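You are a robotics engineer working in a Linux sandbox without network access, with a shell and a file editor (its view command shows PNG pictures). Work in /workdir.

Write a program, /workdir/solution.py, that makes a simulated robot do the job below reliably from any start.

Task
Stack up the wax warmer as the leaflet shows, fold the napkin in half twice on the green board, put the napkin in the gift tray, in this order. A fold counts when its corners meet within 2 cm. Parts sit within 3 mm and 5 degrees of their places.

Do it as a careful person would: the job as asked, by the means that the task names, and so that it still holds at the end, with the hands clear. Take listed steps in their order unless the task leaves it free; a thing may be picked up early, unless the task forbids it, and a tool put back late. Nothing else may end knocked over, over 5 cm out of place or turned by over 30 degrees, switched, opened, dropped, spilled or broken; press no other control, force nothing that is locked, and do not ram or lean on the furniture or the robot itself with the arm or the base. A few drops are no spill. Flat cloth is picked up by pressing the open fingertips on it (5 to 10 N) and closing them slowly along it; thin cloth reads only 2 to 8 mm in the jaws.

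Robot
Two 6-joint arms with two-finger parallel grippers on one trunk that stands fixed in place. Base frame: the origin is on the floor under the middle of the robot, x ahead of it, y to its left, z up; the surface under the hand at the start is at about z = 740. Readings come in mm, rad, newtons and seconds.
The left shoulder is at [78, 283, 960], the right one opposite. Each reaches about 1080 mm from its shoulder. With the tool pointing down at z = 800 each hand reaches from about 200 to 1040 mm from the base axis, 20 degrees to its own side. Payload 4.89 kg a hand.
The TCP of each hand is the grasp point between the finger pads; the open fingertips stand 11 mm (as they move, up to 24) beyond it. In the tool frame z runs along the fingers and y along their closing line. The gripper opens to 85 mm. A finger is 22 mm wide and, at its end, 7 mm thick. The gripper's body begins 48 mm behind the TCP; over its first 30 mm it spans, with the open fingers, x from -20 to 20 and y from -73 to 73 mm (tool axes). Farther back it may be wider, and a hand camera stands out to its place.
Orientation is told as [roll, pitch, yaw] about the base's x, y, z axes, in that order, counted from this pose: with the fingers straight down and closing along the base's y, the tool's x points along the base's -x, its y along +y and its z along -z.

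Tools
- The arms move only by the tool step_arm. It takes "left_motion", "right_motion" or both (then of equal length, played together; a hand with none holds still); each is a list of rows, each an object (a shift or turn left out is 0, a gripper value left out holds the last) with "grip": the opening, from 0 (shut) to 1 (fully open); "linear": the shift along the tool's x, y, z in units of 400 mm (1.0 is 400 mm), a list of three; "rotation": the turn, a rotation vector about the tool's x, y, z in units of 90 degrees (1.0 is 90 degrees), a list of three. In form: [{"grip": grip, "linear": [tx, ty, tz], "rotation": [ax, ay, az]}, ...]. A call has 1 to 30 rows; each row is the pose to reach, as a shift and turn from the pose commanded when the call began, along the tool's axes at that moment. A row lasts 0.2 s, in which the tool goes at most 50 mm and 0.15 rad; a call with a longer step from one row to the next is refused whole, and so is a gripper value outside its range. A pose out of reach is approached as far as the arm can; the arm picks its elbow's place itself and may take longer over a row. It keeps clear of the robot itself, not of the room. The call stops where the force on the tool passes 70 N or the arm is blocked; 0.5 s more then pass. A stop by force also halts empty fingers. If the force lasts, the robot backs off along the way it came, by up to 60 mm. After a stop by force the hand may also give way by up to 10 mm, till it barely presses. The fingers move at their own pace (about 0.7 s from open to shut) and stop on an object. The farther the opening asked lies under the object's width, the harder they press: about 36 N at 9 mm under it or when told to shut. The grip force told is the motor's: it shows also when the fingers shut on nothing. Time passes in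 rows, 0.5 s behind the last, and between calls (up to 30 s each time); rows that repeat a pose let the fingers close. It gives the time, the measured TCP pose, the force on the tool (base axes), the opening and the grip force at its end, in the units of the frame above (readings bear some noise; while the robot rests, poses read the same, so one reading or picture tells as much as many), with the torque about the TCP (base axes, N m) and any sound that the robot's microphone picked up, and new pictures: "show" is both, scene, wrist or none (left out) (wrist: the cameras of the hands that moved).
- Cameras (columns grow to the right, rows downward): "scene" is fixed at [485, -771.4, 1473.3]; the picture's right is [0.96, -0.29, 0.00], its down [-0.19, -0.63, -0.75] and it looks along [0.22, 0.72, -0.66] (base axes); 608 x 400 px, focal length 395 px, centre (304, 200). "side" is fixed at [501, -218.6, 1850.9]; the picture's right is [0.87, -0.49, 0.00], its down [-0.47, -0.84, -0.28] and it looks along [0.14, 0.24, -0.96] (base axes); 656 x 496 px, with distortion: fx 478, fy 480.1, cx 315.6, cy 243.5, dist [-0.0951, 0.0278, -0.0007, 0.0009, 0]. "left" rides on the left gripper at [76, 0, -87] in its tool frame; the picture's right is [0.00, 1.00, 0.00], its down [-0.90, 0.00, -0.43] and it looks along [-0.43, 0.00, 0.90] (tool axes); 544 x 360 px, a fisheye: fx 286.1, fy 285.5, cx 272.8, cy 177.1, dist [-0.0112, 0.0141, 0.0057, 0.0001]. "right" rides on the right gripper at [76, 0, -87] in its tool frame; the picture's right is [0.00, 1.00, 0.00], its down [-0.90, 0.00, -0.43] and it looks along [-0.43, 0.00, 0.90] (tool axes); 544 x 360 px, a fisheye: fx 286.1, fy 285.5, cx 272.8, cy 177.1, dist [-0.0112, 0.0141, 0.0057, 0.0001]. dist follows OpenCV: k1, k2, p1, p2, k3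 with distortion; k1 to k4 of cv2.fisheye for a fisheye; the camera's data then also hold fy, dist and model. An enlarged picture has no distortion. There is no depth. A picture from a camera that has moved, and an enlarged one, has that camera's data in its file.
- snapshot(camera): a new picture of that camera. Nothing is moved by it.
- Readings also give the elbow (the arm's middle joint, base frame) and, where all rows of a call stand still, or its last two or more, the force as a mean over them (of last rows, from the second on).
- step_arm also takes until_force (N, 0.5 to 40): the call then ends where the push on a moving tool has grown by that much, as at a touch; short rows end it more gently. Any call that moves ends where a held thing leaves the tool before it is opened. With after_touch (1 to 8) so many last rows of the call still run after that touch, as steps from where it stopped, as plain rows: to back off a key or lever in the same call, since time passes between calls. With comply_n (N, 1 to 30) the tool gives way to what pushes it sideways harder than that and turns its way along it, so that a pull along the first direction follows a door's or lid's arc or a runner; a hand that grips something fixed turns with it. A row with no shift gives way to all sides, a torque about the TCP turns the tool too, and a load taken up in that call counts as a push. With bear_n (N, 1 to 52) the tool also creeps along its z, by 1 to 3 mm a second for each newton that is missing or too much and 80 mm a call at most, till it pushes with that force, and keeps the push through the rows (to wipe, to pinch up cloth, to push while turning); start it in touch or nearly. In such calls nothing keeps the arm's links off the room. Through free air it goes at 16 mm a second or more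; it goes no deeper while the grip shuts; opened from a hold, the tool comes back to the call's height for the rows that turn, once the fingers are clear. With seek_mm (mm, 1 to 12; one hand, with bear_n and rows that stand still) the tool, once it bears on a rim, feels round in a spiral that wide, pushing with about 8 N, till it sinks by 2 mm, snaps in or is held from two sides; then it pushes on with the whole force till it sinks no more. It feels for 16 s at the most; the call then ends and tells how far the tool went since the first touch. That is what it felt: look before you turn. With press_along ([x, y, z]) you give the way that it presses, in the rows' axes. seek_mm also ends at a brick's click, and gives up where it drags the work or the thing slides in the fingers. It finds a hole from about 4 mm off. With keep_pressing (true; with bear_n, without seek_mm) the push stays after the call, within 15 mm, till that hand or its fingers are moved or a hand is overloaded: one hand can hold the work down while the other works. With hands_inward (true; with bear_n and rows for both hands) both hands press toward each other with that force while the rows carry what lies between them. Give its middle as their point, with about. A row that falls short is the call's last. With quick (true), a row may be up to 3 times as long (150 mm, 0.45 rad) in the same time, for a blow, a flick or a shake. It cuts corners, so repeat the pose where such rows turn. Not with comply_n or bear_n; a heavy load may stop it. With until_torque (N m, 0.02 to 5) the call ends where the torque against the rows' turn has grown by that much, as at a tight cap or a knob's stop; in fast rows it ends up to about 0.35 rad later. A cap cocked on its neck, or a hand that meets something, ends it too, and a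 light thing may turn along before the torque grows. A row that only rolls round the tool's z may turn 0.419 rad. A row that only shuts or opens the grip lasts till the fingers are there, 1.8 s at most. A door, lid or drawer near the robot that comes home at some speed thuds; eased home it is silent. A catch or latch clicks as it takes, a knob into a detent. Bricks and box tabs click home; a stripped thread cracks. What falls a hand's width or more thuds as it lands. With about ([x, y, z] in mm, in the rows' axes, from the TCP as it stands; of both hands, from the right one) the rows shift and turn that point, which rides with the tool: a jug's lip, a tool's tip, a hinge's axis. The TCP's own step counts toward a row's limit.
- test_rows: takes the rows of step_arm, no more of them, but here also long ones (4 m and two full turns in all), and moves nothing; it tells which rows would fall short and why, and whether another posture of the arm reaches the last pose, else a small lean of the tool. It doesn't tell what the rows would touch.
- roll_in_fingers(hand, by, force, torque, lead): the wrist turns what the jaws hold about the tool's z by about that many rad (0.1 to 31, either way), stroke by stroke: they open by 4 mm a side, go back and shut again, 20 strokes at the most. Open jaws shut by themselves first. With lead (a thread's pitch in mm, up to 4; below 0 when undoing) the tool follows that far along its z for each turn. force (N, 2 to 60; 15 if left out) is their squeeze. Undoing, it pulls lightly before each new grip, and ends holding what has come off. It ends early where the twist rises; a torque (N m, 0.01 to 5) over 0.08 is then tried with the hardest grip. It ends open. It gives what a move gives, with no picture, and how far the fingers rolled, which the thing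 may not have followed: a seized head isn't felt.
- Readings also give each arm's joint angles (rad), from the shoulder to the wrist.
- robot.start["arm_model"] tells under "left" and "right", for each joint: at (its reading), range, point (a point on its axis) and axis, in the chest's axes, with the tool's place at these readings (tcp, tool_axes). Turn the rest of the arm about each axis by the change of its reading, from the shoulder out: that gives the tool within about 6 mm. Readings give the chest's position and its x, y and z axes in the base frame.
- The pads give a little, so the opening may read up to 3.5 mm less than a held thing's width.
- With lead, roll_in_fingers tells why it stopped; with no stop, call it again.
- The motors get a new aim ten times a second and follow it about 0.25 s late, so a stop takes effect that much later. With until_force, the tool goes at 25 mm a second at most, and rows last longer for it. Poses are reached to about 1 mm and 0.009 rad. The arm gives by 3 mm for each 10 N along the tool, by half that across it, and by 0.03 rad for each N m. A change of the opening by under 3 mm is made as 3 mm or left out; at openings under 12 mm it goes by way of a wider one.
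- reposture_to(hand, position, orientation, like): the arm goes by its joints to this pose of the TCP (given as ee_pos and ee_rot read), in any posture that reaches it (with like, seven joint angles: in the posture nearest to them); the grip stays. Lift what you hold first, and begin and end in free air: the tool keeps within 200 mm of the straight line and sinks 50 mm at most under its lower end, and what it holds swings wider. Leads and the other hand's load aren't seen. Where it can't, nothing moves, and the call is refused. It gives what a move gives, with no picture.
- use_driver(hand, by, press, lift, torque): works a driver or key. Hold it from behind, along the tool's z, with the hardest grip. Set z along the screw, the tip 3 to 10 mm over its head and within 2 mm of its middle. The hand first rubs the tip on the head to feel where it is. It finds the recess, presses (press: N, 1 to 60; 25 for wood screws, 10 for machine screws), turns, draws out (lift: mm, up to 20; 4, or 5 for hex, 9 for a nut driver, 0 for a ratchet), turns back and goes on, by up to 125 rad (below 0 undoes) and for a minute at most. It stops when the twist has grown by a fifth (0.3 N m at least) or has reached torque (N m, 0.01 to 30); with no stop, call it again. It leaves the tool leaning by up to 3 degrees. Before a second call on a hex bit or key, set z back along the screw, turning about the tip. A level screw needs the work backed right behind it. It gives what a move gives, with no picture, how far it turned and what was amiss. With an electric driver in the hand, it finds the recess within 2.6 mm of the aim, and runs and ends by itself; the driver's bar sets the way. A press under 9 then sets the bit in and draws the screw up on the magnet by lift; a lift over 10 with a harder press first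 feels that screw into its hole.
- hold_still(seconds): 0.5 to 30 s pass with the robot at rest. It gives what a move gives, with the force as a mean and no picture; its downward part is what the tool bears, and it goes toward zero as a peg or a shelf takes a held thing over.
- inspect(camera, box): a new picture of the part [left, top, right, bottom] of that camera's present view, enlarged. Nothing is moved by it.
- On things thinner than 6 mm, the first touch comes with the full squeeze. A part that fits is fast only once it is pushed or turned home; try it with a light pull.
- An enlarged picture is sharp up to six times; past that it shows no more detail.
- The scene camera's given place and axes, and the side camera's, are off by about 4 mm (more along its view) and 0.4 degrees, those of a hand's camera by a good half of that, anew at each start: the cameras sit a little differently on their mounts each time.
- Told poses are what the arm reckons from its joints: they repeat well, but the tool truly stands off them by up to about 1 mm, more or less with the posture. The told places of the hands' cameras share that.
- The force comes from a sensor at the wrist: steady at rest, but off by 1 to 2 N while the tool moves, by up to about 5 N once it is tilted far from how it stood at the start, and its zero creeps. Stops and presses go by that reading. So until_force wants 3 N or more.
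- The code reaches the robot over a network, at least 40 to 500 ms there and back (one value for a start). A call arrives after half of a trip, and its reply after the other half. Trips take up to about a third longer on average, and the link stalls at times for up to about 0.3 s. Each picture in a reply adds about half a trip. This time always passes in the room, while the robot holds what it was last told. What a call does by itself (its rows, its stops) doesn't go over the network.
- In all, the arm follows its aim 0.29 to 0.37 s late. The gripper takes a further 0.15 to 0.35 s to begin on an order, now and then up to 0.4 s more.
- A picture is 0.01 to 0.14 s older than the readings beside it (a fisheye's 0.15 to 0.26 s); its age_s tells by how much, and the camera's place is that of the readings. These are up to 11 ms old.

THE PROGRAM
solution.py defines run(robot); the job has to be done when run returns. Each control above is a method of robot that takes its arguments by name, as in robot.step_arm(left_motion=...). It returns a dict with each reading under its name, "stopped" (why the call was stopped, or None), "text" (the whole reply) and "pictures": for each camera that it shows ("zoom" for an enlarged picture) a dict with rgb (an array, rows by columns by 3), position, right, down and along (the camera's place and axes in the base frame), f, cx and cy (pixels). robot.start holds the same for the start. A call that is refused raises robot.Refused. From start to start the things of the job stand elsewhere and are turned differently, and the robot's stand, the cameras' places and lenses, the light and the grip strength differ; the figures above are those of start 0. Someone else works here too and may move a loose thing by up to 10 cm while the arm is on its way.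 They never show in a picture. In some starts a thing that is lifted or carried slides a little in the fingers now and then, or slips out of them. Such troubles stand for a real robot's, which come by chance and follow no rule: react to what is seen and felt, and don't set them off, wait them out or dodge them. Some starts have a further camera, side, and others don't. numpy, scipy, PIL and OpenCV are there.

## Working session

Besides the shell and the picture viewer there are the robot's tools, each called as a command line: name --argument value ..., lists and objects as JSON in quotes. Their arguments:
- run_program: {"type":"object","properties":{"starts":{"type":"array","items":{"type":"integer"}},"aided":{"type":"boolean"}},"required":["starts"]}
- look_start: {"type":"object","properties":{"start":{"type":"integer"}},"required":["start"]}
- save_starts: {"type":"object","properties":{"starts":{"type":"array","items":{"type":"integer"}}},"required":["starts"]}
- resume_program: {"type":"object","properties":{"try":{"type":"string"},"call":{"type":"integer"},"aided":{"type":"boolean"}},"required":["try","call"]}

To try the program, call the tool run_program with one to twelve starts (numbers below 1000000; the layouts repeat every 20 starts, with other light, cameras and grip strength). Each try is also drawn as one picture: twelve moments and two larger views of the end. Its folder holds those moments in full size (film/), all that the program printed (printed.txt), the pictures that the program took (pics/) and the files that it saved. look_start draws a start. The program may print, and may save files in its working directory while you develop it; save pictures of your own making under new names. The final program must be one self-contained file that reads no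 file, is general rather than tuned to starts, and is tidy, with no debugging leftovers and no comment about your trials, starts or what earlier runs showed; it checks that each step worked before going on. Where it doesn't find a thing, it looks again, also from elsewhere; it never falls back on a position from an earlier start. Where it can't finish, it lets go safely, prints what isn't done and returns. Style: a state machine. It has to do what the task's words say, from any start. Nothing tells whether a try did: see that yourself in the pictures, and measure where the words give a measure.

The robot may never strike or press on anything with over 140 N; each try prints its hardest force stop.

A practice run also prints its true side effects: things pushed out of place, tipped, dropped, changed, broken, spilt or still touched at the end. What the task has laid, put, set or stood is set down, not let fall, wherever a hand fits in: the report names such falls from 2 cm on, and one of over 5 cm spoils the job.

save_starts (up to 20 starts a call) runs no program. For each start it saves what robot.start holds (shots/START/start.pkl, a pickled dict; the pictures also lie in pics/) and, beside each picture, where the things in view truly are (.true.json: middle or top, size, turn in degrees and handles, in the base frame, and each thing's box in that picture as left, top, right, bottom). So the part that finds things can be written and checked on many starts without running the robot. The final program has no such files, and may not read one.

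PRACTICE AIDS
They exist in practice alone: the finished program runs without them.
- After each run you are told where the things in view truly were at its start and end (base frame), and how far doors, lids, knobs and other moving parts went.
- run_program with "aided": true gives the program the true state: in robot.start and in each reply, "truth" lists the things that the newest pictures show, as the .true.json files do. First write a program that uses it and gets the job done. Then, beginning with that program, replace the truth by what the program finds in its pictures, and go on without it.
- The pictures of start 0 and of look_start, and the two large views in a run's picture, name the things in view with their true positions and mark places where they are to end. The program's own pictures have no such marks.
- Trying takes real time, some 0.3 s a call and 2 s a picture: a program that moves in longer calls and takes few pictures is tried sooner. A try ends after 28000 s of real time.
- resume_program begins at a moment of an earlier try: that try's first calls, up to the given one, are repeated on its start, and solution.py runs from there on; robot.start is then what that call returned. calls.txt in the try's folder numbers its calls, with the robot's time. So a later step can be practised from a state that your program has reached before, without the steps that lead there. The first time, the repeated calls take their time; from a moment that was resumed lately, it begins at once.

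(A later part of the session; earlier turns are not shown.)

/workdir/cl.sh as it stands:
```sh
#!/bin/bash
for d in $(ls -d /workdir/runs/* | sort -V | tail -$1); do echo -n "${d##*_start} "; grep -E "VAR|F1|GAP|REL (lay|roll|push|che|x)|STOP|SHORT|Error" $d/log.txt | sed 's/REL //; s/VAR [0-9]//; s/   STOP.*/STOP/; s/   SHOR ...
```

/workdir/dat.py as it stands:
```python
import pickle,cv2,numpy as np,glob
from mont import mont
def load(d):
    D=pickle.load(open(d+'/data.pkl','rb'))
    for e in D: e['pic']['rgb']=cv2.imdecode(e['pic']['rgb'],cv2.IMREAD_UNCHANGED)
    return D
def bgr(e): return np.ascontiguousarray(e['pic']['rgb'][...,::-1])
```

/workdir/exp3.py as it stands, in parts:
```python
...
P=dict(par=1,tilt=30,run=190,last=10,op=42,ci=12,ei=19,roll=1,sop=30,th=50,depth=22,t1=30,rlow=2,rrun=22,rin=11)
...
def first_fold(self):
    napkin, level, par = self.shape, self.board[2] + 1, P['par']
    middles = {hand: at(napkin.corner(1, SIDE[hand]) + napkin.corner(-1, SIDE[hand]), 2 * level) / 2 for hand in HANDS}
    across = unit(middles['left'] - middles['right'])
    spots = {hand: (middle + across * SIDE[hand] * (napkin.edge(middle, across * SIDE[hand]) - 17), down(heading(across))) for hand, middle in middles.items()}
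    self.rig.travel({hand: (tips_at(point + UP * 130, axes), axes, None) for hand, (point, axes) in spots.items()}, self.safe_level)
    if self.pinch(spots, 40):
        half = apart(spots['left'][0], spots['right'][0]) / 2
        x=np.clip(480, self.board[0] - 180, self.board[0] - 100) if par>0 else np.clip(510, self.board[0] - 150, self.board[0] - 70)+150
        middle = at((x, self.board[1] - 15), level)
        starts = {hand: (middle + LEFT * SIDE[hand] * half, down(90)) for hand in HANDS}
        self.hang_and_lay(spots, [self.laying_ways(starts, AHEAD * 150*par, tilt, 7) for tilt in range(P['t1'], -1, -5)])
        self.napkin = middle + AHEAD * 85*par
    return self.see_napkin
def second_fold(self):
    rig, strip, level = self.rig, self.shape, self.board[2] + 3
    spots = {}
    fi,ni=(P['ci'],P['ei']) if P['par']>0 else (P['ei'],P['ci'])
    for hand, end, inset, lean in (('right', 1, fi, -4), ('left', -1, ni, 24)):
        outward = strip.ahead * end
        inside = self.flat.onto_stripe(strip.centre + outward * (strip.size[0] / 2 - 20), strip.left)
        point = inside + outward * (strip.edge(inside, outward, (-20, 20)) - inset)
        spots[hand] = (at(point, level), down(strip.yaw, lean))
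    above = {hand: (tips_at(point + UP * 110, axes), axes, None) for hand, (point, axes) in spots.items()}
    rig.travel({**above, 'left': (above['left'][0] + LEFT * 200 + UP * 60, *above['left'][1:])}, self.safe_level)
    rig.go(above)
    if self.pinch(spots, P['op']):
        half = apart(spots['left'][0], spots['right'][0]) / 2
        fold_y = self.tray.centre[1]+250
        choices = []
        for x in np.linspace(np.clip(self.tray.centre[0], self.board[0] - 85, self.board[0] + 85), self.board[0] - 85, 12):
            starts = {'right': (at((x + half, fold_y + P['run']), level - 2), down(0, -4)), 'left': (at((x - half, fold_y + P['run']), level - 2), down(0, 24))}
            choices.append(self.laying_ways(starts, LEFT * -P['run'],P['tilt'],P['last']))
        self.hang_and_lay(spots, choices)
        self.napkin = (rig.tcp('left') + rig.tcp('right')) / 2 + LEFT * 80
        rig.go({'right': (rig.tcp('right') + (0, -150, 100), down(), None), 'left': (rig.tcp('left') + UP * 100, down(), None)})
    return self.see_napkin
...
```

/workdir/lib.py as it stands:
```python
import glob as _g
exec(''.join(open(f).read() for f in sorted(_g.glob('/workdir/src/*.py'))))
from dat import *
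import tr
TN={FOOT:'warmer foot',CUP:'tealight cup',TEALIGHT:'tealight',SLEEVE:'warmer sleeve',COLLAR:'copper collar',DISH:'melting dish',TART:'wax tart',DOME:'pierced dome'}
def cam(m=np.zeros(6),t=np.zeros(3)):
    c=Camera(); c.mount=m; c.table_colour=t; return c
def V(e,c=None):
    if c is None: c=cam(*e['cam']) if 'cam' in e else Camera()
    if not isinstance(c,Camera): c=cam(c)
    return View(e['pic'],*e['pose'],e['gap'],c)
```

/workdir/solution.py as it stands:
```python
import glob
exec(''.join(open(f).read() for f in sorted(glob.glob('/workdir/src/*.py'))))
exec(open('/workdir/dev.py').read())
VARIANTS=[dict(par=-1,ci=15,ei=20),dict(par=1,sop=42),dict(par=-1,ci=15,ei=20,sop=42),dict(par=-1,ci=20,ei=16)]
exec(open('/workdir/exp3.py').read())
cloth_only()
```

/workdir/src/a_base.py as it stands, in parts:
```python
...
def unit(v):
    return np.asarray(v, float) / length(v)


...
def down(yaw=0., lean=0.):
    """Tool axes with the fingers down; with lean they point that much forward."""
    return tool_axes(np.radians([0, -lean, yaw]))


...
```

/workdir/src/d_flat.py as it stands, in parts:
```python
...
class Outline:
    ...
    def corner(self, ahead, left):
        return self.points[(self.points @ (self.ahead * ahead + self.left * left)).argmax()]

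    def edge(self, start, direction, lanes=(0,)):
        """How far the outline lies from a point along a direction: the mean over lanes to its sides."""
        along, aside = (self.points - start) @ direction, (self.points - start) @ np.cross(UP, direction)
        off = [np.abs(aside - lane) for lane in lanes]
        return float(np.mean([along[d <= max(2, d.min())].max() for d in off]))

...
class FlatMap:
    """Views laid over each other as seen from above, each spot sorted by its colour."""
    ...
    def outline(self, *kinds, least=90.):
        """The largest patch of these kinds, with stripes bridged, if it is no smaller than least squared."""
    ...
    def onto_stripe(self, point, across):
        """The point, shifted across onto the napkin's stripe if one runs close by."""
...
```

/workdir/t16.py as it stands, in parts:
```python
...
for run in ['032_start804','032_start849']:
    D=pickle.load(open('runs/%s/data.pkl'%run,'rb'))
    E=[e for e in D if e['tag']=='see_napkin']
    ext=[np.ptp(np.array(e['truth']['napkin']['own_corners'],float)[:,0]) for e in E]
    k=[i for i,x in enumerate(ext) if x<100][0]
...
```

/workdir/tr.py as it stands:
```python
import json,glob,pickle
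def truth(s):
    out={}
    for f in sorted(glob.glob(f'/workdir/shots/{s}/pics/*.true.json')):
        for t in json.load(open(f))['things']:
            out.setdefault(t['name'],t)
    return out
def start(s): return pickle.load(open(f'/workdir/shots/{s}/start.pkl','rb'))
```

run_program --starts '[880,885,902,907,924,929,943,951]' --aided true

```text
start 880: the program ran to its end; ended at 333 s after 164 calls; force stops 0; side effects: none; picture: runs/039_start880/film.png
truly, at the start (base frame, mm): warmer foot middle [702.0, 433.0, 750.0], turned 111.0 degrees; tealight cup middle [564.0, 177.0, 749.0], turned 138.0 degrees; tealight middle [778.0, 253.0, 756.0], turned -109.0 degrees; warmer sleeve middle [638.0, 257.0, 775.0], turned 92.0 degrees; copper collar middle [695.0, 149.0, 749.0], turned 168.0 degrees; melting dish middle [902.0, 403.0, 750.0], turned 56.0 degrees; wax tart middle [555.0, 357.0, 748.0], turned -51.0 degrees; pierced dome middle [906.0, 193.0, 760.0], turned -110.0 degrees; napkin middle [685.0, -92.0, 744.0], its own corners [[536.0, 50.0, 745.0], [542.0, -231.0, 745.0], [826.0, -229.0, 745.0], [819.0, 52.0, 745.0]], 100% lying open; green board top [710.0, -70.0, 744.0], turned -90.0 degrees; gift tray top [711.0, -386.0, 745.0], turned -88.0 degrees; gift tray middle [711.0, -386.0, 751.0], turned -88.0 degrees
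truly, at the end (base frame, mm): warmer foot middle [703.0, 433.0, 750.0], turned 111.0 degrees; tealight cup middle [564.0, 177.0, 749.0], turned 138.0 degrees; tealight middle [778.0, 253.0, 756.0], turned -109.0 degrees; warmer sleeve middle [638.0, 257.0, 775.0], turned 92.0 degrees; copper collar middle [695.0, 149.0, 749.0], turned 168.0 degrees; melting dish middle [902.0, 403.0, 750.0], turned 56.0 degrees; wax tart middle [555.0, 357.0, 748.0], turned -51.0 degrees; pierced dome middle [906.0, 193.0, 760.0], turned -110.0 degrees; napkin middle [708.0, -391.0, 748.0], its own corners [[769.0, -301.0, 746.0], [766.0, -334.0, 747.0], [775.0, -334.0, 746.0], [786.0, -323.0, 746.0]], 30% lying open; green board top [710.0, -70.0, 744.0], turned -90.0 degrees; gift tray top [711.0, -386.0, 745.0], turned -88.0 degrees; gift tray middle [711.0, -386.0, 751.0], turned -88.0 degrees; wax tablet middle [705.0, 670.0, 789.0], turned -82.0 degrees; folded class t-shirt middle [752.0, 677.0, 771.0], turned -89.0 degrees; folded class t-shirt middle [744.0, 669.0, 750.0], turned -91.0 degrees
Done: stack the wax warmer
Done: fold the napkin twice
Done: put the napkin in the gift tray

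start 885: the program ran to its end; ended at 416 s after 267 calls; force stops 0; side effects: none; picture: runs/039_start885/film.png
truly, at the start (base frame, mm): warmer foot middle [593.0, 191.0, 750.0], turned -23.0 degrees; tealight cup middle [488.0, 136.0, 749.0], turned 76.0 degrees; tealight middle [547.0, 314.0, 756.0], turned 45.0 degrees; warmer sleeve middle [652.0, 431.0, 775.0], turned 28.0 degrees; copper collar middle [773.0, 224.0, 749.0], turned -44.0 degrees; melting dish middle [819.0, 115.0, 750.0], turned -3.0 degrees; wax tart middle [730.0, 115.0, 748.0], turned -89.0 degrees; pierced dome middle [810.0, 401.0, 760.0], turned -162.0 degrees; napkin middle [630.0, -131.0, 744.0], its own corners [[488.0, 18.0, 745.0], [481.0, -263.0, 745.0], [764.0, -275.0, 745.0], [771.0, 6.0, 745.0]], 100% lying open; green board top [660.0, -120.0, 744.0], turned -90.0 degrees; gift tray top [609.0, -428.0, 745.0], turned -96.0 degrees; gift tray middle [609.0, -428.0, 751.0], turned -96.0 degrees
truly, at the end (base frame, mm): warmer foot middle [593.0, 191.0, 750.0], turned -23.0 degrees; tealight cup middle [488.0, 136.0, 749.0], turned 76.0 degrees; tealight middle [547.0, 314.0, 756.0], turned 45.0 degrees; warmer sleeve middle [652.0, 431.0, 775.0], turned 28.0 degrees; copper collar middle [773.0, 224.0, 749.0], turned -44.0 degrees; melting dish middle [819.0, 115.0, 750.0], turned -3.0 degrees; wax tart middle [730.0, 115.0, 748.0], turned -89.0 degrees; pierced dome middle [810.0, 401.0, 760.0], turned -162.0 degrees; napkin middle [602.0, -421.0, 750.0], its own corners [[649.0, -322.0, 768.0], [620.0, -335.0, 746.0], [684.0, -382.0, 746.0], [699.0, -375.0, 746.0]], 35% lying open; green board top [660.0, -120.0, 744.0], turned -90.0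 degrees; gift tray top [609.0, -428.0, 745.0], turned -96.0 degrees; gift tray middle [609.0, -428.0, 751.0], turned -96.0 degrees; wax tablet middle [655.0, 620.0, 789.0], turned -82.0 degrees; folded class t-shirt middle [702.0, 627.0, 771.0], turned -89.0 degrees; folded class t-shirt middle [694.0, 619.0, 750.0], turned -91.0 degrees
Stopped: no success in the step "check tray".
Done: stack the wax warmer
Done: fold the napkin twice
NOT DONE: put the napkin in the gift tray

start 902: the program ran to its end; ended at 331 s after 163 calls; force stops 0; side effects: none; picture: runs/039_start902/film.png
truly, at the start (base frame, mm): warmer foot middle [743.0, 181.0, 750.0], turned 16.0 degrees; tealight cup middle [598.0, 156.0, 749.0], turned 165.0 degrees; tealight middle [848.0, 404.0, 756.0], turned -18.0 degrees; warmer sleeve middle [710.0, 287.0, 775.0], turned -91.0 degrees; copper collar middle [896.0, 222.0, 749.0], turned 101.0 degrees; melting dish middle [928.0, 312.0, 750.0], turned 38.0 degrees; wax tart middle [628.0, 260.0, 748.0], turned 148.0 degrees; pierced dome middle [624.0, 411.0, 760.0], turned 13.0 degrees; napkin middle [749.0, -82.0, 744.0], its own corners [[588.0, 46.0, 745.0], [619.0, -233.0, 745.0], [902.0, -206.0, 745.0], [870.0, 74.0, 745.0]], 100% lying open; green board top [760.0, -70.0, 744.0], turned -90.0 degrees; gift tray top [684.0, -377.0, 745.0], turned -92.0 degrees; gift tray middle [684.0, -377.0, 751.0], turned -92.0 degrees; wax tablet middle [755.0, 670.0, 789.0], turned -82.0 degrees; folded class t-shirt middle [802.0, 677.0, 771.0], turned -89.0 degrees; folded class t-shirt middle [794.0, 669.0, 750.0], turned -91.0 degrees
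truly, at the end (base frame, mm): warmer foot middle [743.0, 181.0, 750.0], turned 16.0 degrees; tealight cup middle [598.0, 156.0, 749.0], turned 165.0 degrees; tealight middle [848.0, 404.0, 756.0], turned -18.0 degrees; warmer sleeve middle [710.0, 287.0, 775.0], turned -91.0 degrees; copper collar middle [896.0, 222.0, 749.0], turned 101.0 degrees; melting dish middle [928.0, 312.0, 750.0], turned 38.0 degrees; wax tart middle [628.0, 260.0, 748.0], turned 148.0 degrees; pierced dome middle [624.0, 411.0, 760.0], turned 13.0 degrees; napkin middle [690.0, -383.0, 748.0], its own corners [[616.0, -317.0, 747.0], [631.0, -311.0, 746.0], [639.0, -307.0, 746.0], [634.0, -306.0, 748.0]], 28% lying open; green board top [760.0, -70.0, 744.0], turned -90.0 degrees; gift tray top [684.0, -377.0, 745.0], turned -92.0 degrees; gift tray middle [684.0, -377.0, 751.0], turned -92.0 degrees; wax tablet middle [755.0, 670.0, 789.0], turned -82.0 degrees
Done: stack the wax warmer
Done: fold the napkin twice
Done: put the napkin in the gift tray

start 907: the program ran to its end; ended at 315 s after 163 calls; force stops 0; side effects: none; picture: runs/039_start907/film.png
truly, at the start (base frame, mm): warmer foot middle [636.0, 286.0, 750.0], turned -152.0 degrees; tealight cup middle [746.0, 153.0, 749.0], turned -97.0 degrees; tealight middle [785.0, 236.0, 756.0], turned 50.0 degrees; warmer sleeve middle [760.0, 330.0, 775.0], turned -53.0 degrees; copper collar middle [746.0, 481.0, 749.0], turned 53.0 degrees; melting dish middle [876.0, 267.0, 750.0], turned 101.0 degrees; wax tart middle [632.0, 447.0, 748.0], turned -145.0 degrees; pierced dome middle [875.0, 364.0, 760.0], turned 10.0 degrees; napkin middle [780.0, -79.0, 744.0], its own corners [[626.0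, 58.0, 745.0], [642.0, -222.0, 745.0], [925.0, -212.0, 745.0], [909.0, 69.0, 745.0]], 100% lying open; green board top [760.0, -70.0, 744.0], turned -90.0 degrees; gift tray top [787.0, -393.0, 745.0], turned -84.0 degrees; wax tablet middle [755.0, 670.0, 789.0], turned -82.0 degrees; folded class t-shirt middle [802.0, 677.0, 771.0], turned -89.0 degrees; folded class t-shirt middle [794.0, 669.0, 750.0], turned -91.0 degrees
truly, at the end (base frame, mm): warmer foot middle [636.0, 286.0, 750.0], turned -152.0 degrees; tealight cup middle [746.0, 153.0, 749.0], turned -97.0 degrees; tealight middle [785.0, 236.0, 756.0], turned 50.0 degrees; warmer sleeve middle [760.0, 330.0, 775.0], turned -53.0 degrees; copper collar middle [746.0, 481.0, 749.0], turned 53.0 degrees; melting dish middle [876.0, 267.0, 750.0], turned 101.0 degrees; wax tart middle [632.0, 447.0, 748.0], turned -145.0 degrees; pierced dome middle [875.0, 364.0, 760.0], turned 10.0 degrees; napkin middle [793.0, -407.0, 750.0], its own corners [[735.0, -339.0, 748.0], [714.0, -373.0, 746.0], [710.0, -351.0, 746.0], [717.0, -338.0, 746.0]], 28% lying open; green board top [760.0, -70.0, 744.0], turned -90.0 degrees; gift tray top [787.0, -393.0, 745.0], turned -84.0 degrees; gift tray middle [787.0, -393.0, 751.0], turned -84.0 degrees; wax tablet middle [755.0, 670.0, 789.0], turned -82.0 degrees
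Done: stack the wax warmer
Done: fold the napkin twice
Done: put the napkin in the gift tray

start 924: the program ran to its end; ended at 287 s after 162 calls; force stops 0; side effects: none; picture: runs/039_start924/film.png
truly, at the start (base frame, mm): warmer foot middle [710.0, 198.0, 750.0], turned -101.0 degrees; tealight cup middle [586.0, 279.0, 749.0], turned 157.0 degrees; tealight middle [853.0, 237.0, 756.0], turned 144.0 degrees; warmer sleeve middle [808.0, 434.0, 775.0], turned -10.0 degrees; copper collar middle [771.0, 308.0, 749.0], turned -12.0 degrees; melting dish middle [863.0, 341.0, 750.0], turned 36.0 degrees; wax tart middle [526.0, 217.0, 748.0], turned 88.0 degrees; pierced dome middle [598.0, 404.0, 760.0], turned 116.0 degrees; napkin middle [735.0, -79.0, 744.0], its own corners [[593.0, 70.0, 745.0], [585.0, -211.0, 745.0], [869.0, -223.0, 745.0], [876.0, 58.0, 745.0]], 100% lying open; green board top [710.0, -70.0, 744.0], turned -90.0 degrees; gift tray top [743.0, -371.0, 745.0], turned -91.0 degrees; gift tray middle [743.0, -371.0, 751.0], turned -91.0 degrees
truly, at the end (base frame, mm): warmer foot middle [711.0, 198.0, 750.0], turned -101.0 degrees; tealight cup middle [586.0, 279.0, 749.0], turned 157.0 degrees; tealight middle [853.0, 237.0, 756.0], turned 144.0 degrees; warmer sleeve middle [808.0, 434.0, 775.0], turned -10.0 degrees; copper collar middle [771.0, 308.0, 749.0], turned -12.0 degrees; melting dish middle [863.0, 341.0, 750.0], turned 36.0 degrees; wax tart middle [526.0, 217.0, 748.0], turned 88.0 degrees; pierced dome middle [598.0, 404.0, 760.0], turned 116.0 degrees; napkin middle [746.0, -373.0, 749.0], its own corners [[820.0, -291.0, 746.0], [812.0, -324.0, 746.0], [818.0, -332.0, 746.0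], [834.0, -313.0, 746.0]], 32% lying open; green board top [710.0, -70.0, 744.0], turned -90.0 degrees; gift tray top [743.0, -371.0, 745.0], turned -91.0 degrees; gift tray middle [743.0, -371.0, 751.0], turned -91.0 degrees; wax tablet middle [705.0, 670.0, 789.0], turned -82.0 degrees; folded class t-shirt middle [752.0, 677.0, 771.0], turned -89.0 degrees; folded class t-shirt middle [744.0, 669.0, 750.0], turned -91.0 degrees
Done: stack the wax warmer
Done: fold the napkin twice
Done: put the napkin in the gift tray

start 929: the program ran to its end; ended at 363 s after 190 calls; force stops 0; side effects: none; picture: runs/039_start929/film.png
truly, at the start (base frame, mm): warmer foot middle [758.0, 332.0, 750.0], turned -146.0 degrees; tealight cup middle [597.0, 308.0, 749.0], turned -103.0 degrees; tealight middle [688.0, 456.0, 756.0], turned -16.0 degrees; warmer sleeve middle [624.0, 563.0, 775.0], turned -122.0 degrees; copper collar middle [879.0, 326.0, 749.0], turned 35.0 degrees; melting dish middle [921.0, 452.0, 750.0], turned -92.0 degrees; wax tart middle [628.0, 374.0, 748.0], turned 143.0 degrees; pierced dome middle [803.0, 498.0, 760.0], turned 72.0 degrees; napkin middle [762.0, 63.0, 744.0], its own corners [[623.0, 215.0, 745.0], [610.0, -66.0, 745.0], [893.0, -84.0, 745.0], [906.0, 197.0, 745.0]], 100% lying open; green board top [760.0, 80.0, 744.0], turned -90.0 degrees; gift tray top [696.0, -245.0, 745.0], turned -94.0 degrees; gift tray middle [696.0, -245.0, 751.0], turned -94.0 degrees
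truly, at the end (base frame, mm): warmer foot middle [758.0, 331.0, 750.0], turned -146.0 degrees; tealight cup middle [597.0, 308.0, 749.0], turned -103.0 degrees; tealight middle [688.0, 456.0, 756.0], turned -16.0 degrees; warmer sleeve middle [624.0, 563.0, 775.0], turned -122.0 degrees; copper collar middle [879.0, 326.0, 749.0], turned 35.0 degrees; melting dish middle [921.0, 452.0, 750.0], turned -92.0 degrees; wax tart middle [628.0, 374.0, 748.0], turned 143.0 degrees; pierced dome middle [803.0, 498.0, 760.0], turned 72.0 degrees; napkin middle [682.0, -280.0, 754.0], its own corners [[722.0, -222.0, 758.0], [729.0, -252.0, 752.0], [759.0, -297.0, 749.0], [771.0, -312.0, 747.0]], 19% lying open; green board top [760.0, 80.0, 744.0], turned -90.0 degrees; gift tray top [696.0, -245.0, 745.0], turned -94.0 degrees; gift tray middle [696.0, -245.0, 751.0], turned -94.0 degrees
Done: stack the wax warmer
Done: fold the napkin twice
Done: put the napkin in the gift tray

start 943: the program ran to its end; ended at 328 s after 163 calls; force stops 0; side effects: none; picture: runs/039_start943/film.png
truly, at the start (base frame, mm): warmer foot middle [571.0, 376.0, 750.0], turned 90.0 degrees; tealight cup middle [702.0, 510.0, 749.0], turned -157.0 degrees; tealight middle [561.0, 591.0, 756.0], turned 104.0 degrees; warmer sleeve middle [860.0, 506.0, 775.0], turned -115.0 degrees; copper collar middle [678.0, 359.0, 749.0], turned -174.0 degrees; melting dish middle [797.0, 358.0, 750.0], turned -168.0 degrees; wax tart middle [631.0, 508.0, 748.0], turned -3.0 degrees; pierced dome middle [765.0, 609.0, 760.0], turned 167.0 degrees; napkin middle [693.0, 104.0, 744.0], its own corners [[541.0, 243.0, 745.0], [553.0, -38.0, 745.0], [837.0, -30.0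, 745.0], [824.0, 251.0, 745.0]], 100% lying open; green board top [710.0, 80.0, 744.0], turned -90.0 degrees; gift tray top [722.0, -231.0, 745.0], turned -90.0 degrees; wax tablet middle [705.0, 820.0, 789.0], turned -82.0 degrees; folded class t-shirt middle [752.0, 827.0, 771.0], turned -89.0 degrees; folded class t-shirt middle [744.0, 819.0, 750.0], turned -91.0 degrees; gift tray middle [722.0, -231.0, 751.0], turned -90.0 degrees
truly, at the end (base frame, mm): warmer foot middle [571.0, 376.0, 750.0], turned 90.0 degrees; tealight cup middle [702.0, 510.0, 749.0], turned -157.0 degrees; tealight middle [561.0, 591.0, 756.0], turned 104.0 degrees; warmer sleeve middle [860.0, 506.0, 775.0], turned -115.0 degrees; copper collar middle [678.0, 359.0, 749.0], turned -174.0 degrees; melting dish middle [797.0, 358.0, 750.0], turned -168.0 degrees; wax tart middle [631.0, 508.0, 748.0], turned -3.0 degrees; pierced dome middle [765.0, 609.0, 760.0], turned 167.0 degrees; napkin middle [731.0, -229.0, 749.0], its own corners [[806.0, -151.0, 746.0], [796.0, -181.0, 746.0], [806.0, -182.0, 746.0], [823.0, -180.0, 746.0]], 31% lying open; green board top [710.0, 80.0, 744.0], turned -90.0 degrees; gift tray top [722.0, -231.0, 745.0], turned -90.0 degrees; gift tray middle [722.0, -231.0, 751.0], turned -90.0 degrees
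Done: stack the wax warmer
Done: fold the napkin twice
Done: put the napkin in the gift tray

start 951: the program ran to its end; ended at 293 s after 162 calls; force stops 0; side effects: none; picture: runs/039_start951/film.png
truly, at the start (base frame, mm): warmer foot middle [735.0, 266.0, 750.0], turned 47.0 degrees; tealight cup middle [675.0, 430.0, 749.0], turned -20.0 degrees; tealight middle [937.0, 512.0, 756.0], turned 103.0 degrees; warmer sleeve middle [665.0, 515.0, 775.0], turned -119.0 degrees; copper collar middle [874.0, 277.0, 749.0], turned 70.0 degrees; melting dish middle [787.0, 411.0, 750.0], turned -56.0 degrees; wax tart middle [609.0, 394.0, 748.0], turned 169.0 degrees; pierced dome middle [900.0, 426.0, 760.0], turned -139.0 degrees; napkin middle [732.0, 6.0, 744.0], its own corners [[588.0, 154.0, 745.0], [584.0, -128.0, 745.0], [868.0, -137.0, 745.0], [871.0, 145.0, 745.0]], 100% lying open; green board top [760.0, 30.0, 744.0], turned -90.0 degrees; gift tray top [743.0, -293.0, 745.0], turned -94.0 degrees; gift tray middle [743.0, -293.0, 751.0], turned -94.0 degrees
truly, at the end (base frame, mm): warmer foot middle [736.0, 266.0, 750.0], turned 47.0 degrees; tealight cup middle [675.0, 430.0, 749.0], turned -20.0 degrees; tealight middle [937.0, 512.0, 756.0], turned 103.0 degrees; warmer sleeve middle [665.0, 515.0, 775.0], turned -119.0 degrees; copper collar middle [874.0, 277.0, 749.0], turned 70.0 degrees; melting dish middle [787.0, 411.0, 750.0], turned -56.0 degrees; wax tart middle [609.0, 394.0, 748.0], turned 169.0 degrees; pierced dome middle [900.0, 426.0, 760.0], turned -139.0 degrees; napkin middle [745.0, -296.0, 749.0], its own corners [[829.0, -224.0, 746.0], [820.0, -257.0, 746.0], [825.0, -266.0,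 746.0], [821.0, -233.0, 747.0]], 29% lying open; green board top [760.0, 30.0, 744.0], turned -90.0 degrees; gift tray top [743.0, -293.0, 745.0], turned -94.0 degrees; gift tray middle [743.0, -293.0, 751.0], turned -94.0 degrees
Done: stack the wax warmer
Done: fold the napkin twice
Done: put the napkin in the gift tray
```

```bash
cd /workdir && ./cl.sh 8
```

```text
880  {par: -1, ci: 15, ei: 20}|g6.5 2.2|F1 (-2,1)(-8,3)|g6.1 10.8|lay (-2,5)(5,-35)(-4,-32)=41|roll (-2,4)(7,-33)(-3,-31)=38|g2.5|xgrip (-3,7)(5,-31)(-5,-29)=39|g2.5|che (-17,22)(-11,-11)(-20,-11)=34|
885  {par: -1, ci: 15, ei: 20}|g1.9 1.9|F1 (-6,1)(-9,4)|g6.5 4.3|lay (-45,28)(-7,-32)(-75,4)=77|roll (-44,27)(-5,-31)(-74,4)=77|g1.6|xgrip (-44,29)(-6,-29)(-74,8)=77|g1.6|che (-50,53)(-15,-7)(-79,40)=89|che (-50,53)(-15,-7)(-79,40)=89|che (-50,53)(-15,-7)(-79,40)=89|che (-50,53)(-15,-7)(-79,40)=89|che (-50,53)(-15,-7)(-79,40)=89|che (-50,53)(-15,-7)(-79,40)=89|che (-50,53)(-15,-7)(-79,40)=89|che (-50,53)(-15,-7)(-79,40)=89|che (-50,53)(-15,-7)(-79,40)=89|che (-50,53)(-15,-7)(-79,40)=89|che (-50,53)(-15,-7)(-79,40)=89|che (-50,53)(-15,-7)(-79,40)=89|che (-50,53)(-15,-7)(-79,40)=89|che (-50,53)(-15,-7)(-79,40)=89|che (-50,53)(-15,-7)(-79,40)=89|che (-50,53)(-15,-7)(-79,40)=89|
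902  {par: 1, sop: 42}|g7.2 2.2|SHORT|F1 (-7,2)(1,3)|g2.9 6.5|lay (-12,-2)(9,-4)(1,-13)=21|roll (-12,-4)(6,-1)(-2,-10)=18|g10.8|xgrip (-13,-4)(6,0)(-1,-9)=19|g2.5|che (-18,-11)(5,-1)(-3,-5)=25|
907  {par: 1, sop: 42}|g1.9 1.9|F1 (26,16)(2,17)|g4.8 10.9|lay (26,8)(2,-17)(3,-36)=50|roll (26,4)(-9,-11)(-8,-30)=48|g5.1|xgrip (25,4)(-8,-11)(-8,-30)=47|g2.4|che (18,-1)(-7,-13)(-3,-35)=40|
924  {par: -1, ci: 15, ei: 20, sop: 42}|g2.0 2.0|F1 (2,4)(-1,5)|g8.0 2.5|lay (-19,21)(-17,-19)(-24,-14)=40|roll (-19,20)(-16,-19)(-23,-14)=39|g1.2|xgrip (-19,21)(-17,-19)(-24,-13)=40|g1.2|che (-14,22)(-16,-19)(-22,-11)=41|
929  {par: -1, ci: 15, ei: 20, sop: 42}|g2.0 2.0|F1 (-8,2)(-8,5)|g4.0 2.8|g5.2 6.8|g3.2|xgrip (-63,69)(-12,4)(-51,46)=93|g3.2|
943  {par: -1, ci: 20, ei: 16}|g4.8 2.0|F1 (-2,1)(-10,3)|g6.8 2.7|lay (-21,22)(-16,-14)(-26,-11)=36|roll (-22,22)(-15,-14)(-25,-11)=37|g1.5|xgrip (-22,21)(-15,-15)(-25,-12)=37|g1.5|che (-17,29)(-17,-2)(-27,-1)=34|
951  {par: -1, ci: 20, ei: 16}|g2.0 2.0|F1 (0,3)(0,5)|g2.3 5.9|lay (5,4)(6,-40)(1,-32)=44|roll (6,4)(10,-37)(4,-30)=41|g1.6|xgrip (6,7)(9,-33)(3,-26)=40|g1.6|che (8,9)(4,-33)(-1,-24)=42|
```

```bash
cd /workdir && cat > t17.py <<'EOF'
from lib import *
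import pickle,glob
def dec(e):
    e=dict(e); e['pic']=dict(e['pic']); e['pic']['rgb']=cv2.imdecode(e['pic']['rgb'],1); return e
for run in sorted(glob.glob('runs/039_*')+glob.glob('runs/032_*')):
    D=pickle.load(open(run+'/data.pkl','rb'))
    E=[e for e in D if e['tag']=='see_napkin']
    ext=[np.ptp(np.array(e['truth']['napkin']['own_corners'],float)[:,0]) for e in E]
    k=[i for i,x in enumerate(ext) if x<100][0]
    vs=[V(dec(e)) for e in E[k-2:k]]; t=E[k-1]['truth']['napkin']; C=np.array(t['own_corners'],float)
    f=FlatMap(vs,at(t['centre'],746),260); n=f.outline('napkin'); out=[]
    for s in (1,-1):
        for a in (1,-1):
            c=n.corner(a,s); d=(c-C)[:,:2]; out.append(d[np.linalg.norm(d,axis=1).argmin()].round().astype(int).tolist())
    # stripe against the side edges, along the napkin
    st=[]
    for dx in (-125,-60,0,60,125):
        p=n.centre+n.ahead*dx; q=f.onto_stripe(p,n.left); st.append(round((n.edge(q,n.left)-n.edge(q,-n.left))/2,1))
    print(run[5:],out,st)
EOF
python t17.py
```

```text
032_start801 [[-1, -2], [1, -3], [1, 2], [4, -2]] [5.5, 3.5, 4.0, 5.5, 4.0]
032_start804 [[-2, -4], [1, -3], [-2, -2], [1, -1]] [5.4, 2.5, 3.9, 5.0, 3.4]
032_start822 [[-3, -4], [0, -3], [-4, -1], [0, -1]] [4.9, 2.6, 3.5, 5.6, 3.5]
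032_start826 [[-1, 0], [2, 0], [-2, 2], [3, 2]] [5.5, 2.5, 3.0, 6.0, 3.5]
032_start843 [[-2, -4], [0, -2], [-4, 0], [-1, 0]] [5.0, 3.0, 4.0, 6.0, 4.5]
032_start849 [[-1, -1], [2, -1], [-2, 1], [1, 2]] [5.2, 2.9, 3.3, 5.6, 4.0]
032_start867 [[0, -1], [2, 1], [-2, 3], [0, 2]] [5.0, 3.0, 3.6, 6.0, 4.0]
032_start871 [[-2, -2], [-1, -1], [-4, 1], [-1, 2]] [5.0, 2.5, 3.9, 5.5, 3.6]
039_start880 [[-3, -1], [-1, -1], [-3, 1], [0, 0]] [5.5, 3.0, 3.0, 6.0, 4.0]
039_start885 [[-4, -2], [-1, -1], [-5, 1], [-1, 0]] [5.2, 3.0, 3.1, 5.5, 3.5]
039_start902 [[-2, -2], [0, -1], [-3, 1], [0, 0]] [5.1, 3.0, 3.5, 5.2, 3.6]
039_start907 [[-4, -2], [-1, -1], [-5, 0], [-1, -1]] [5.5, 3.5, 3.6, 5.6, 3.6]
039_start924 [[0, -1], [1, -1], [-1, -1], [1, 0]] [5.4, 3.0, 3.5, 5.5, 3.5]
039_start929 [[2, -1], [3, 0], [1, 2], [3, 2]] [5.8, 2.9, 3.6, 6.0, 3.6]
039_start943 [[-2, -2], [0, 0], [-4, 1], [-1, 2]] [5.5, 3.4, 3.5, 5.5, 4.0]
039_start951 [[0, -4], [2, -3], [-1, 0], [2, -1]] [5.5, 3.0, 3.5, 5.5, 3.6]
```

```bash
cd /workdir && python - <<'EOF'
s=open('exp3.py').read()
s=s.replace("rin=11)","rin=11,dy=(4.5,4.5),b=(4.5,.5))")
s=s.replace("    across = unit(middles['left'] - middles['right'])\n","    across = unit(middles['left'] - middles['right'])\n    for h,b in zip(HANDS,P['b']): middles[h]=middles[h]+napkin.ahead*b\n")
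s=s.replace("        spots[hand] = (at(point, level), down(strip.yaw, lean))","        spots[hand] = (at(point+strip.left*P['dy'][end<0], level), down(strip.yaw, lean))")
s+="Job.MOST_VISITS=6\n"
open('exp3.py','w').write(s)
EOF
sed -i "s/^VARIANTS=.*/VARIANTS=[dict(par=-1,ci=15,ei=20),dict(par=1)]/" solution.py
```

```text
(no output)
```

run_program --starts '[960,965,971,982,987,984,989]' --aided true

```text
start 960: the program ran to its end; ended at 213 s after 113 calls; force stops 0; side effects: none; picture: runs/040_start960/film.png
truly, at the start (base frame, mm): warmer foot middle [702.0, 433.0, 750.0], turned 111.0 degrees; tealight cup middle [564.0, 177.0, 749.0], turned 138.0 degrees; tealight middle [778.0, 253.0, 756.0], turned -109.0 degrees; warmer sleeve middle [638.0, 257.0, 775.0], turned 92.0 degrees; copper collar middle [695.0, 149.0, 749.0], turned 168.0 degrees; melting dish middle [902.0, 403.0, 750.0], turned 56.0 degrees; wax tart middle [555.0, 357.0, 748.0], turned -51.0 degrees; pierced dome middle [906.0, 193.0, 760.0], turned -110.0 degrees; napkin middle [685.0, -92.0, 744.0], its own corners [[536.0, 50.0, 745.0], [542.0, -231.0, 745.0], [826.0, -229.0, 745.0], [819.0, 52.0, 745.0]], 100% lying open; green board top [710.0, -70.0, 744.0], turned -90.0 degrees; gift tray top [711.0, -386.0, 745.0], turned -88.0 degrees; wax tablet middle [705.0, 670.0, 789.0], turned -82.0 degrees; folded class t-shirt middle [752.0, 677.0, 771.0], turned -89.0 degrees; folded class t-shirt middle [744.0, 669.0, 750.0], turned -91.0 degrees; gift tray middle [711.0, -386.0, 751.0], turned -88.0 degrees
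truly, at the end (base frame, mm): warmer foot middle [703.0, 433.0, 750.0], turned 111.0 degrees; tealight cup middle [564.0, 177.0, 749.0], turned 138.0 degrees; tealight middle [778.0, 253.0, 756.0], turned -109.0 degrees; warmer sleeve middle [638.0, 257.0, 775.0], turned 92.0 degrees; copper collar middle [695.0, 149.0, 749.0], turned 168.0 degrees; melting dish middle [902.0, 403.0, 750.0], turned 56.0 degrees; wax tart middle [555.0, 357.0, 748.0], turned -51.0 degrees; pierced dome middle [906.0, 193.0, 760.0], turned -110.0 degrees; napkin middle [681.0, -74.0, 751.0], its own corners [[688.0, 11.0, 746.0], [600.0, 16.0, 745.0], [760.0, -25.0, 745.0], [778.0, -11.0, 745.0]], 38% lying open; green board top [710.0, -70.0, 744.0], turned -90.0 degrees; gift tray top [711.0, -386.0, 745.0], turned -88.0 degrees; gift tray middle [711.0, -386.0, 751.0], turned -88.0 degrees; wax tablet middle [705.0, 670.0, 789.0], turned -82.0 degrees; folded class t-shirt middle [752.0, 677.0, 771.0], turned -89.0 degrees; folded class t-shirt middle [744.0, 669.0, 750.0], turned -91.0 degrees
Stopped: the napkin lies crooked.
Done: stack the wax warmer
NOT DONE: fold the napkin twice
NOT DONE: put the napkin in the gift tray

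start 965: the program ran to its end; ended at 209 s after 112 calls; force stops 0; side effects: none; picture: runs/040_start965/film.png
truly, at the start (base frame, mm): warmer foot middle [593.0, 191.0, 750.0], turned -23.0 degrees; tealight cup middle [488.0, 136.0, 749.0], turned 76.0 degrees; tealight middle [547.0, 314.0, 756.0], turned 45.0 degrees; warmer sleeve middle [652.0, 431.0, 775.0], turned 28.0 degrees; copper collar middle [773.0, 224.0, 749.0], turned -44.0 degrees; melting dish middle [819.0, 115.0, 750.0], turned -3.0 degrees; wax tart middle [730.0, 115.0, 748.0], turned -89.0 degrees; pierced dome middle [810.0, 401.0, 760.0], turned -162.0 degrees; napkin middle [630.0, -131.0, 744.0], its own corners [[488.0, 18.0, 745.0], [481.0, -263.0, 745.0], [764.0, -275.0, 745.0], [771.0, 6.0, 745.0]], 100% lying open; green board top [660.0, -120.0, 744.0], turned -90.0 degrees; gift tray top [609.0, -428.0, 745.0], turned -96.0 degrees; gift tray middle [609.0, -428.0, 751.0], turned -96.0 degrees; wax tablet middle [655.0, 620.0, 789.0], turned -82.0 degrees
truly, at the end (base frame, mm): warmer foot middle [593.0, 191.0, 750.0], turned -23.0 degrees; tealight cup middle [488.0, 136.0, 749.0], turned 76.0 degrees; tealight middle [547.0, 314.0, 756.0], turned 45.0 degrees; warmer sleeve middle [652.0, 431.0, 775.0], turned 28.0 degrees; copper collar middle [773.0, 224.0, 749.0], turned -44.0 degrees; melting dish middle [819.0, 115.0, 750.0], turned -3.0 degrees; wax tart middle [730.0, 115.0, 748.0], turned -89.0 degrees; pierced dome middle [810.0, 401.0, 760.0], turned -162.0 degrees; napkin middle [576.0, -109.0, 751.0], its own corners [[476.0, -5.0, 744.0], [556.0, -62.0, 745.0], [682.0, -63.0, 745.0], [686.0, -57.0, 745.0]], 38% lying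 open; green board top [660.0, -120.0, 744.0], turned -90.0 degrees; gift tray top [609.0, -428.0, 745.0], turned -96.0 degrees; gift tray middle [609.0, -428.0, 751.0], turned -96.0 degrees; wax tablet middle [655.0, 620.0, 789.0], turned -82.0 degrees; folded class t-shirt middle [702.0, 627.0, 771.0], turned -89.0 degrees; folded class t-shirt middle [694.0, 619.0, 750.0], turned -91.0 degrees
Stopped: the napkin lies crooked.
Done: stack the wax warmer
NOT DONE: fold the napkin twice
NOT DONE: put the napkin in the gift tray

start 971: the program ran to its end; ended at 356 s after 203 calls; force stops 0; side effects: none; picture: runs/040_start971/film.png
truly, at the start (base frame, mm): warmer foot middle [735.0, 266.0, 750.0], turned 47.0 degrees; tealight cup middle [675.0, 430.0, 749.0], turned -20.0 degrees; tealight middle [937.0, 512.0, 756.0], turned 103.0 degrees; warmer sleeve middle [665.0, 515.0, 775.0], turned -119.0 degrees; copper collar middle [874.0, 277.0, 749.0], turned 70.0 degrees; melting dish middle [787.0, 411.0, 750.0], turned -56.0 degrees; wax tart middle [609.0, 394.0, 748.0], turned 169.0 degrees; pierced dome middle [900.0, 426.0, 760.0], turned -139.0 degrees; napkin middle [732.0, 6.0, 744.0], its own corners [[588.0, 154.0, 745.0], [584.0, -128.0, 745.0], [868.0, -137.0, 745.0], [871.0, 145.0, 745.0]], 100% lying open; green board top [760.0, 30.0, 744.0], turned -90.0 degrees; gift tray top [743.0, -293.0, 745.0], turned -94.0 degrees; wax tablet middle [755.0, 770.0, 789.0], turned -82.0 degrees; gift tray middle [743.0, -293.0, 751.0], turned -94.0 degrees
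truly, at the end (base frame, mm): warmer foot middle [668.0, 337.0, 750.0], turned 46.0 degrees; tealight cup middle [675.0, 430.0, 749.0], turned -20.0 degrees; tealight middle [937.0, 512.0, 756.0], turned 103.0 degrees; warmer sleeve middle [665.0, 515.0, 775.0], turned -119.0 degrees; copper collar middle [874.0, 277.0, 749.0], turned 70.0 degrees; melting dish middle [787.0, 411.0, 750.0], turned -56.0 degrees; wax tart middle [609.0, 394.0, 748.0], turned 169.0 degrees; pierced dome middle [900.0, 426.0, 760.0], turned -139.0 degrees; napkin middle [738.0, -297.0, 750.0], its own corners [[818.0, -229.0, 746.0], [806.0, -232.0, 746.0], [813.0, -247.0, 746.0], [809.0, -251.0, 748.0]], 28% lying open; green board top [760.0, 30.0, 744.0], turned -90.0 degrees; gift tray top [743.0, -293.0, 745.0], turned -94.0 degrees; gift tray middle [743.0, -293.0, 751.0], turned -94.0 degrees
Done: stack the wax warmer
Done: fold the napkin twice
Done: put the napkin in the gift tray

start 982: the program ran to its end; ended at 327 s after 163 calls; force stops 0; side effects: none; picture: runs/040_start982/film.png
truly, at the start (base frame, mm): warmer foot middle [743.0, 181.0, 750.0], turned 16.0 degrees; tealight cup middle [598.0, 156.0, 749.0], turned 165.0 degrees; tealight middle [848.0, 404.0, 756.0], turned -18.0 degrees; warmer sleeve middle [710.0, 287.0, 775.0], turned -91.0 degrees; copper collar middle [896.0, 222.0, 749.0], turned 101.0 degrees; melting dish middle [928.0, 312.0, 750.0], turned 38.0 degrees; wax tart middle [628.0, 260.0, 748.0], turned 148.0 degrees; pierced dome middle [624.0, 411.0, 760.0], turned 13.0 degrees; napkin middle [749.0, -82.0, 744.0], its own corners [[588.0, 46.0, 745.0], [619.0, -233.0, 745.0], [902.0, -206.0, 745.0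], [870.0, 74.0, 745.0]], 100% lying open; green board top [760.0, -70.0, 744.0], turned -90.0 degrees; gift tray top [684.0, -377.0, 745.0], turned -92.0 degrees; wax tablet middle [755.0, 670.0, 789.0], turned -82.0 degrees; gift tray middle [684.0, -377.0, 751.0], turned -92.0 degrees; folded class t-shirt middle [802.0, 677.0, 771.0], turned -89.0 degrees
truly, at the end (base frame, mm): warmer foot middle [743.0, 181.0, 750.0], turned 16.0 degrees; tealight cup middle [598.0, 156.0, 749.0], turned 165.0 degrees; tealight middle [848.0, 404.0, 756.0], turned -18.0 degrees; warmer sleeve middle [710.0, 287.0, 775.0], turned -91.0 degrees; copper collar middle [896.0, 222.0, 749.0], turned 101.0 degrees; melting dish middle [928.0, 312.0, 750.0], turned 38.0 degrees; wax tart middle [628.0, 260.0, 748.0], turned 148.0 degrees; pierced dome middle [624.0, 411.0, 760.0], turned 13.0 degrees; napkin middle [687.0, -381.0, 748.0], its own corners [[611.0, -311.0, 748.0], [624.0, -316.0, 746.0], [629.0, -311.0, 746.0], [622.0, -309.0, 747.0]], 27% lying open; green board top [760.0, -70.0, 744.0], turned -90.0 degrees; gift tray top [684.0, -377.0, 745.0], turned -92.0 degrees; gift tray middle [684.0, -377.0, 751.0], turned -92.0 degrees
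Done: stack the wax warmer
Done: fold the napkin twice
Done: put the napkin in the gift tray

start 987: the program ran to its end; ended at 321 s after 161 calls; force stops 0; side effects: none; picture: runs/040_start987/film.png
truly, at the start (base frame, mm): warmer foot middle [636.0, 286.0, 750.0], turned -152.0 degrees; tealight cup middle [746.0, 153.0, 749.0], turned -97.0 degrees; tealight middle [785.0, 236.0, 756.0], turned 50.0 degrees; warmer sleeve middle [760.0, 330.0, 775.0], turned -53.0 degrees; copper collar middle [746.0, 481.0, 749.0], turned 53.0 degrees; melting dish middle [876.0, 267.0, 750.0], turned 101.0 degrees; wax tart middle [632.0, 447.0, 748.0], turned -145.0 degrees; pierced dome middle [875.0, 364.0, 760.0], turned 10.0 degrees; napkin middle [780.0, -79.0, 744.0], its own corners [[626.0, 58.0, 745.0], [642.0, -222.0, 745.0], [925.0, -212.0, 745.0], [909.0, 69.0, 745.0]], 100% lying open; green board top [760.0, -70.0, 744.0], turned -90.0 degrees; gift tray top [787.0, -393.0, 745.0], turned -84.0 degrees; gift tray middle [787.0, -393.0, 751.0], turned -84.0 degrees
truly, at the end (base frame, mm): warmer foot middle [636.0, 286.0, 750.0], turned -152.0 degrees; tealight cup middle [746.0, 153.0, 749.0], turned -97.0 degrees; tealight middle [785.0, 236.0, 756.0], turned 50.0 degrees; warmer sleeve middle [760.0, 330.0, 775.0], turned -53.0 degrees; copper collar middle [746.0, 481.0, 749.0], turned 53.0 degrees; melting dish middle [876.0, 267.0, 750.0], turned 101.0 degrees; wax tart middle [632.0, 447.0, 748.0], turned -145.0 degrees; pierced dome middle [875.0, 364.0, 760.0], turned 10.0 degrees; napkin middle [790.0, -397.0, 749.0], its own corners [[713.0, -347.0, 749.0], [718.0, -330.0, 746.0], [724.0, -324.0, 746.0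], [722.0, -340.0, 748.0]], 28% lying open; green board top [760.0, -70.0, 744.0], turned -90.0 degrees; gift tray top [787.0, -393.0, 745.0], turned -84.0 degrees; gift tray middle [787.0, -393.0, 751.0], turned -84.0 degrees; wax tablet middle [755.0, 670.0, 789.0], turned -82.0 degrees
Done: stack the wax warmer
Done: fold the napkin twice
Done: put the napkin in the gift tray

start 984: the program ran to its end; ended at 314 s after 162 calls; force stops 0; side effects: none; picture: runs/040_start984/film.png
truly, at the start (base frame, mm): warmer foot middle [710.0, 198.0, 750.0], turned -101.0 degrees; tealight cup middle [586.0, 279.0, 749.0], turned 157.0 degrees; tealight middle [853.0, 237.0, 756.0], turned 144.0 degrees; warmer sleeve middle [808.0, 434.0, 775.0], turned -10.0 degrees; copper collar middle [771.0, 308.0, 749.0], turned -12.0 degrees; melting dish middle [863.0, 341.0, 750.0], turned 36.0 degrees; wax tart middle [526.0, 217.0, 748.0], turned 88.0 degrees; pierced dome middle [598.0, 404.0, 760.0], turned 116.0 degrees; napkin middle [735.0, -79.0, 744.0], its own corners [[593.0, 70.0, 745.0], [585.0, -211.0, 745.0], [869.0, -223.0, 745.0], [876.0, 58.0, 745.0]], 100% lying open; green board top [710.0, -70.0, 744.0], turned -90.0 degrees; gift tray top [743.0, -371.0, 745.0], turned -91.0 degrees; gift tray middle [743.0, -371.0, 751.0], turned -91.0 degrees
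truly, at the end (base frame, mm): warmer foot middle [710.0, 198.0, 750.0], turned -101.0 degrees; tealight cup middle [586.0, 279.0, 749.0], turned 157.0 degrees; tealight middle [853.0, 237.0, 756.0], turned 144.0 degrees; warmer sleeve middle [808.0, 434.0, 775.0], turned -10.0 degrees; copper collar middle [771.0, 308.0, 749.0], turned -12.0 degrees; melting dish middle [863.0, 341.0, 750.0], turned 36.0 degrees; wax tart middle [526.0, 217.0, 748.0], turned 88.0 degrees; pierced dome middle [598.0, 404.0, 760.0], turned 116.0 degrees; napkin middle [748.0, -381.0, 750.0], its own corners [[660.0, -332.0, 746.0], [686.0, -311.0, 746.0], [702.0, -297.0, 746.0], [704.0, -297.0, 747.0]], 30% lying open; green board top [710.0, -70.0, 744.0], turned -90.0 degrees; gift tray top [743.0, -371.0, 745.0], turned -91.0 degrees; gift tray middle [743.0, -371.0, 751.0], turned -91.0 degrees; wax tablet middle [705.0, 670.0, 789.0], turned -82.0 degrees; folded class t-shirt middle [752.0, 677.0, 771.0], turned -89.0 degrees; folded class t-shirt middle [744.0, 669.0, 750.0], turned -91.0 degrees
Done: stack the wax warmer
Done: fold the napkin twice
Done: put the napkin in the gift tray

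start 989: the program ran to its end; ended at 287 s after 163 calls; force stops 0; side effects: none; picture: runs/040_start989/film.png
truly, at the start (base frame, mm): warmer foot middle [758.0, 332.0, 750.0], turned -146.0 degrees; tealight cup middle [597.0, 308.0, 749.0], turned -103.0 degrees; tealight middle [688.0, 456.0, 756.0], turned -16.0 degrees; warmer sleeve middle [624.0, 563.0, 775.0], turned -122.0 degrees; copper collar middle [879.0, 326.0, 749.0], turned 35.0 degrees; melting dish middle [921.0, 452.0, 750.0], turned -92.0 degrees; wax tart middle [628.0, 374.0, 748.0], turned 143.0 degrees; pierced dome middle [803.0, 498.0, 760.0], turned 72.0 degrees; napkin middle [762.0, 63.0, 744.0], its own corners [[623.0, 215.0, 745.0], [610.0, -66.0, 745.0], [893.0, -84.0, 745.0], [906.0, 197.0, 745.0]], 100% lying open; green board top [760.0, 80.0, 744.0], turned -90.0 degrees; gift tray top [696.0, -245.0, 745.0], turned -94.0 degrees; gift tray middle [696.0, -245.0, 751.0], turned -94.0 degrees
truly, at the end (base frame, mm): warmer foot middle [758.0, 331.0, 750.0], turned -146.0 degrees; tealight cup middle [597.0, 308.0, 749.0], turned -103.0 degrees; tealight middle [688.0, 456.0, 756.0], turned -16.0 degrees; warmer sleeve middle [624.0, 563.0, 775.0], turned -122.0 degrees; copper collar middle [879.0, 326.0, 749.0], turned 35.0 degrees; melting dish middle [921.0, 452.0, 750.0], turned -92.0 degrees; wax tart middle [628.0, 374.0, 748.0], turned 143.0 degrees; pierced dome middle [803.0, 498.0, 760.0], turned 72.0 degrees; napkin middle [710.0, -249.0, 749.0], its own corners [[627.0, -188.0, 746.0], [648.0, -174.0, 746.0], [682.0, -159.0, 746.0], [676.0, -161.0, 747.0]], 30% lying open; green board top [760.0, 80.0, 744.0], turned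 -90.0 degrees; gift tray top [696.0, -245.0, 745.0], turned -94.0 degrees; gift tray middle [696.0, -245.0, 751.0], turned -94.0 degrees
Done: stack the wax warmer
Done: fold the napkin twice
Done: put the napkin in the gift tray
```

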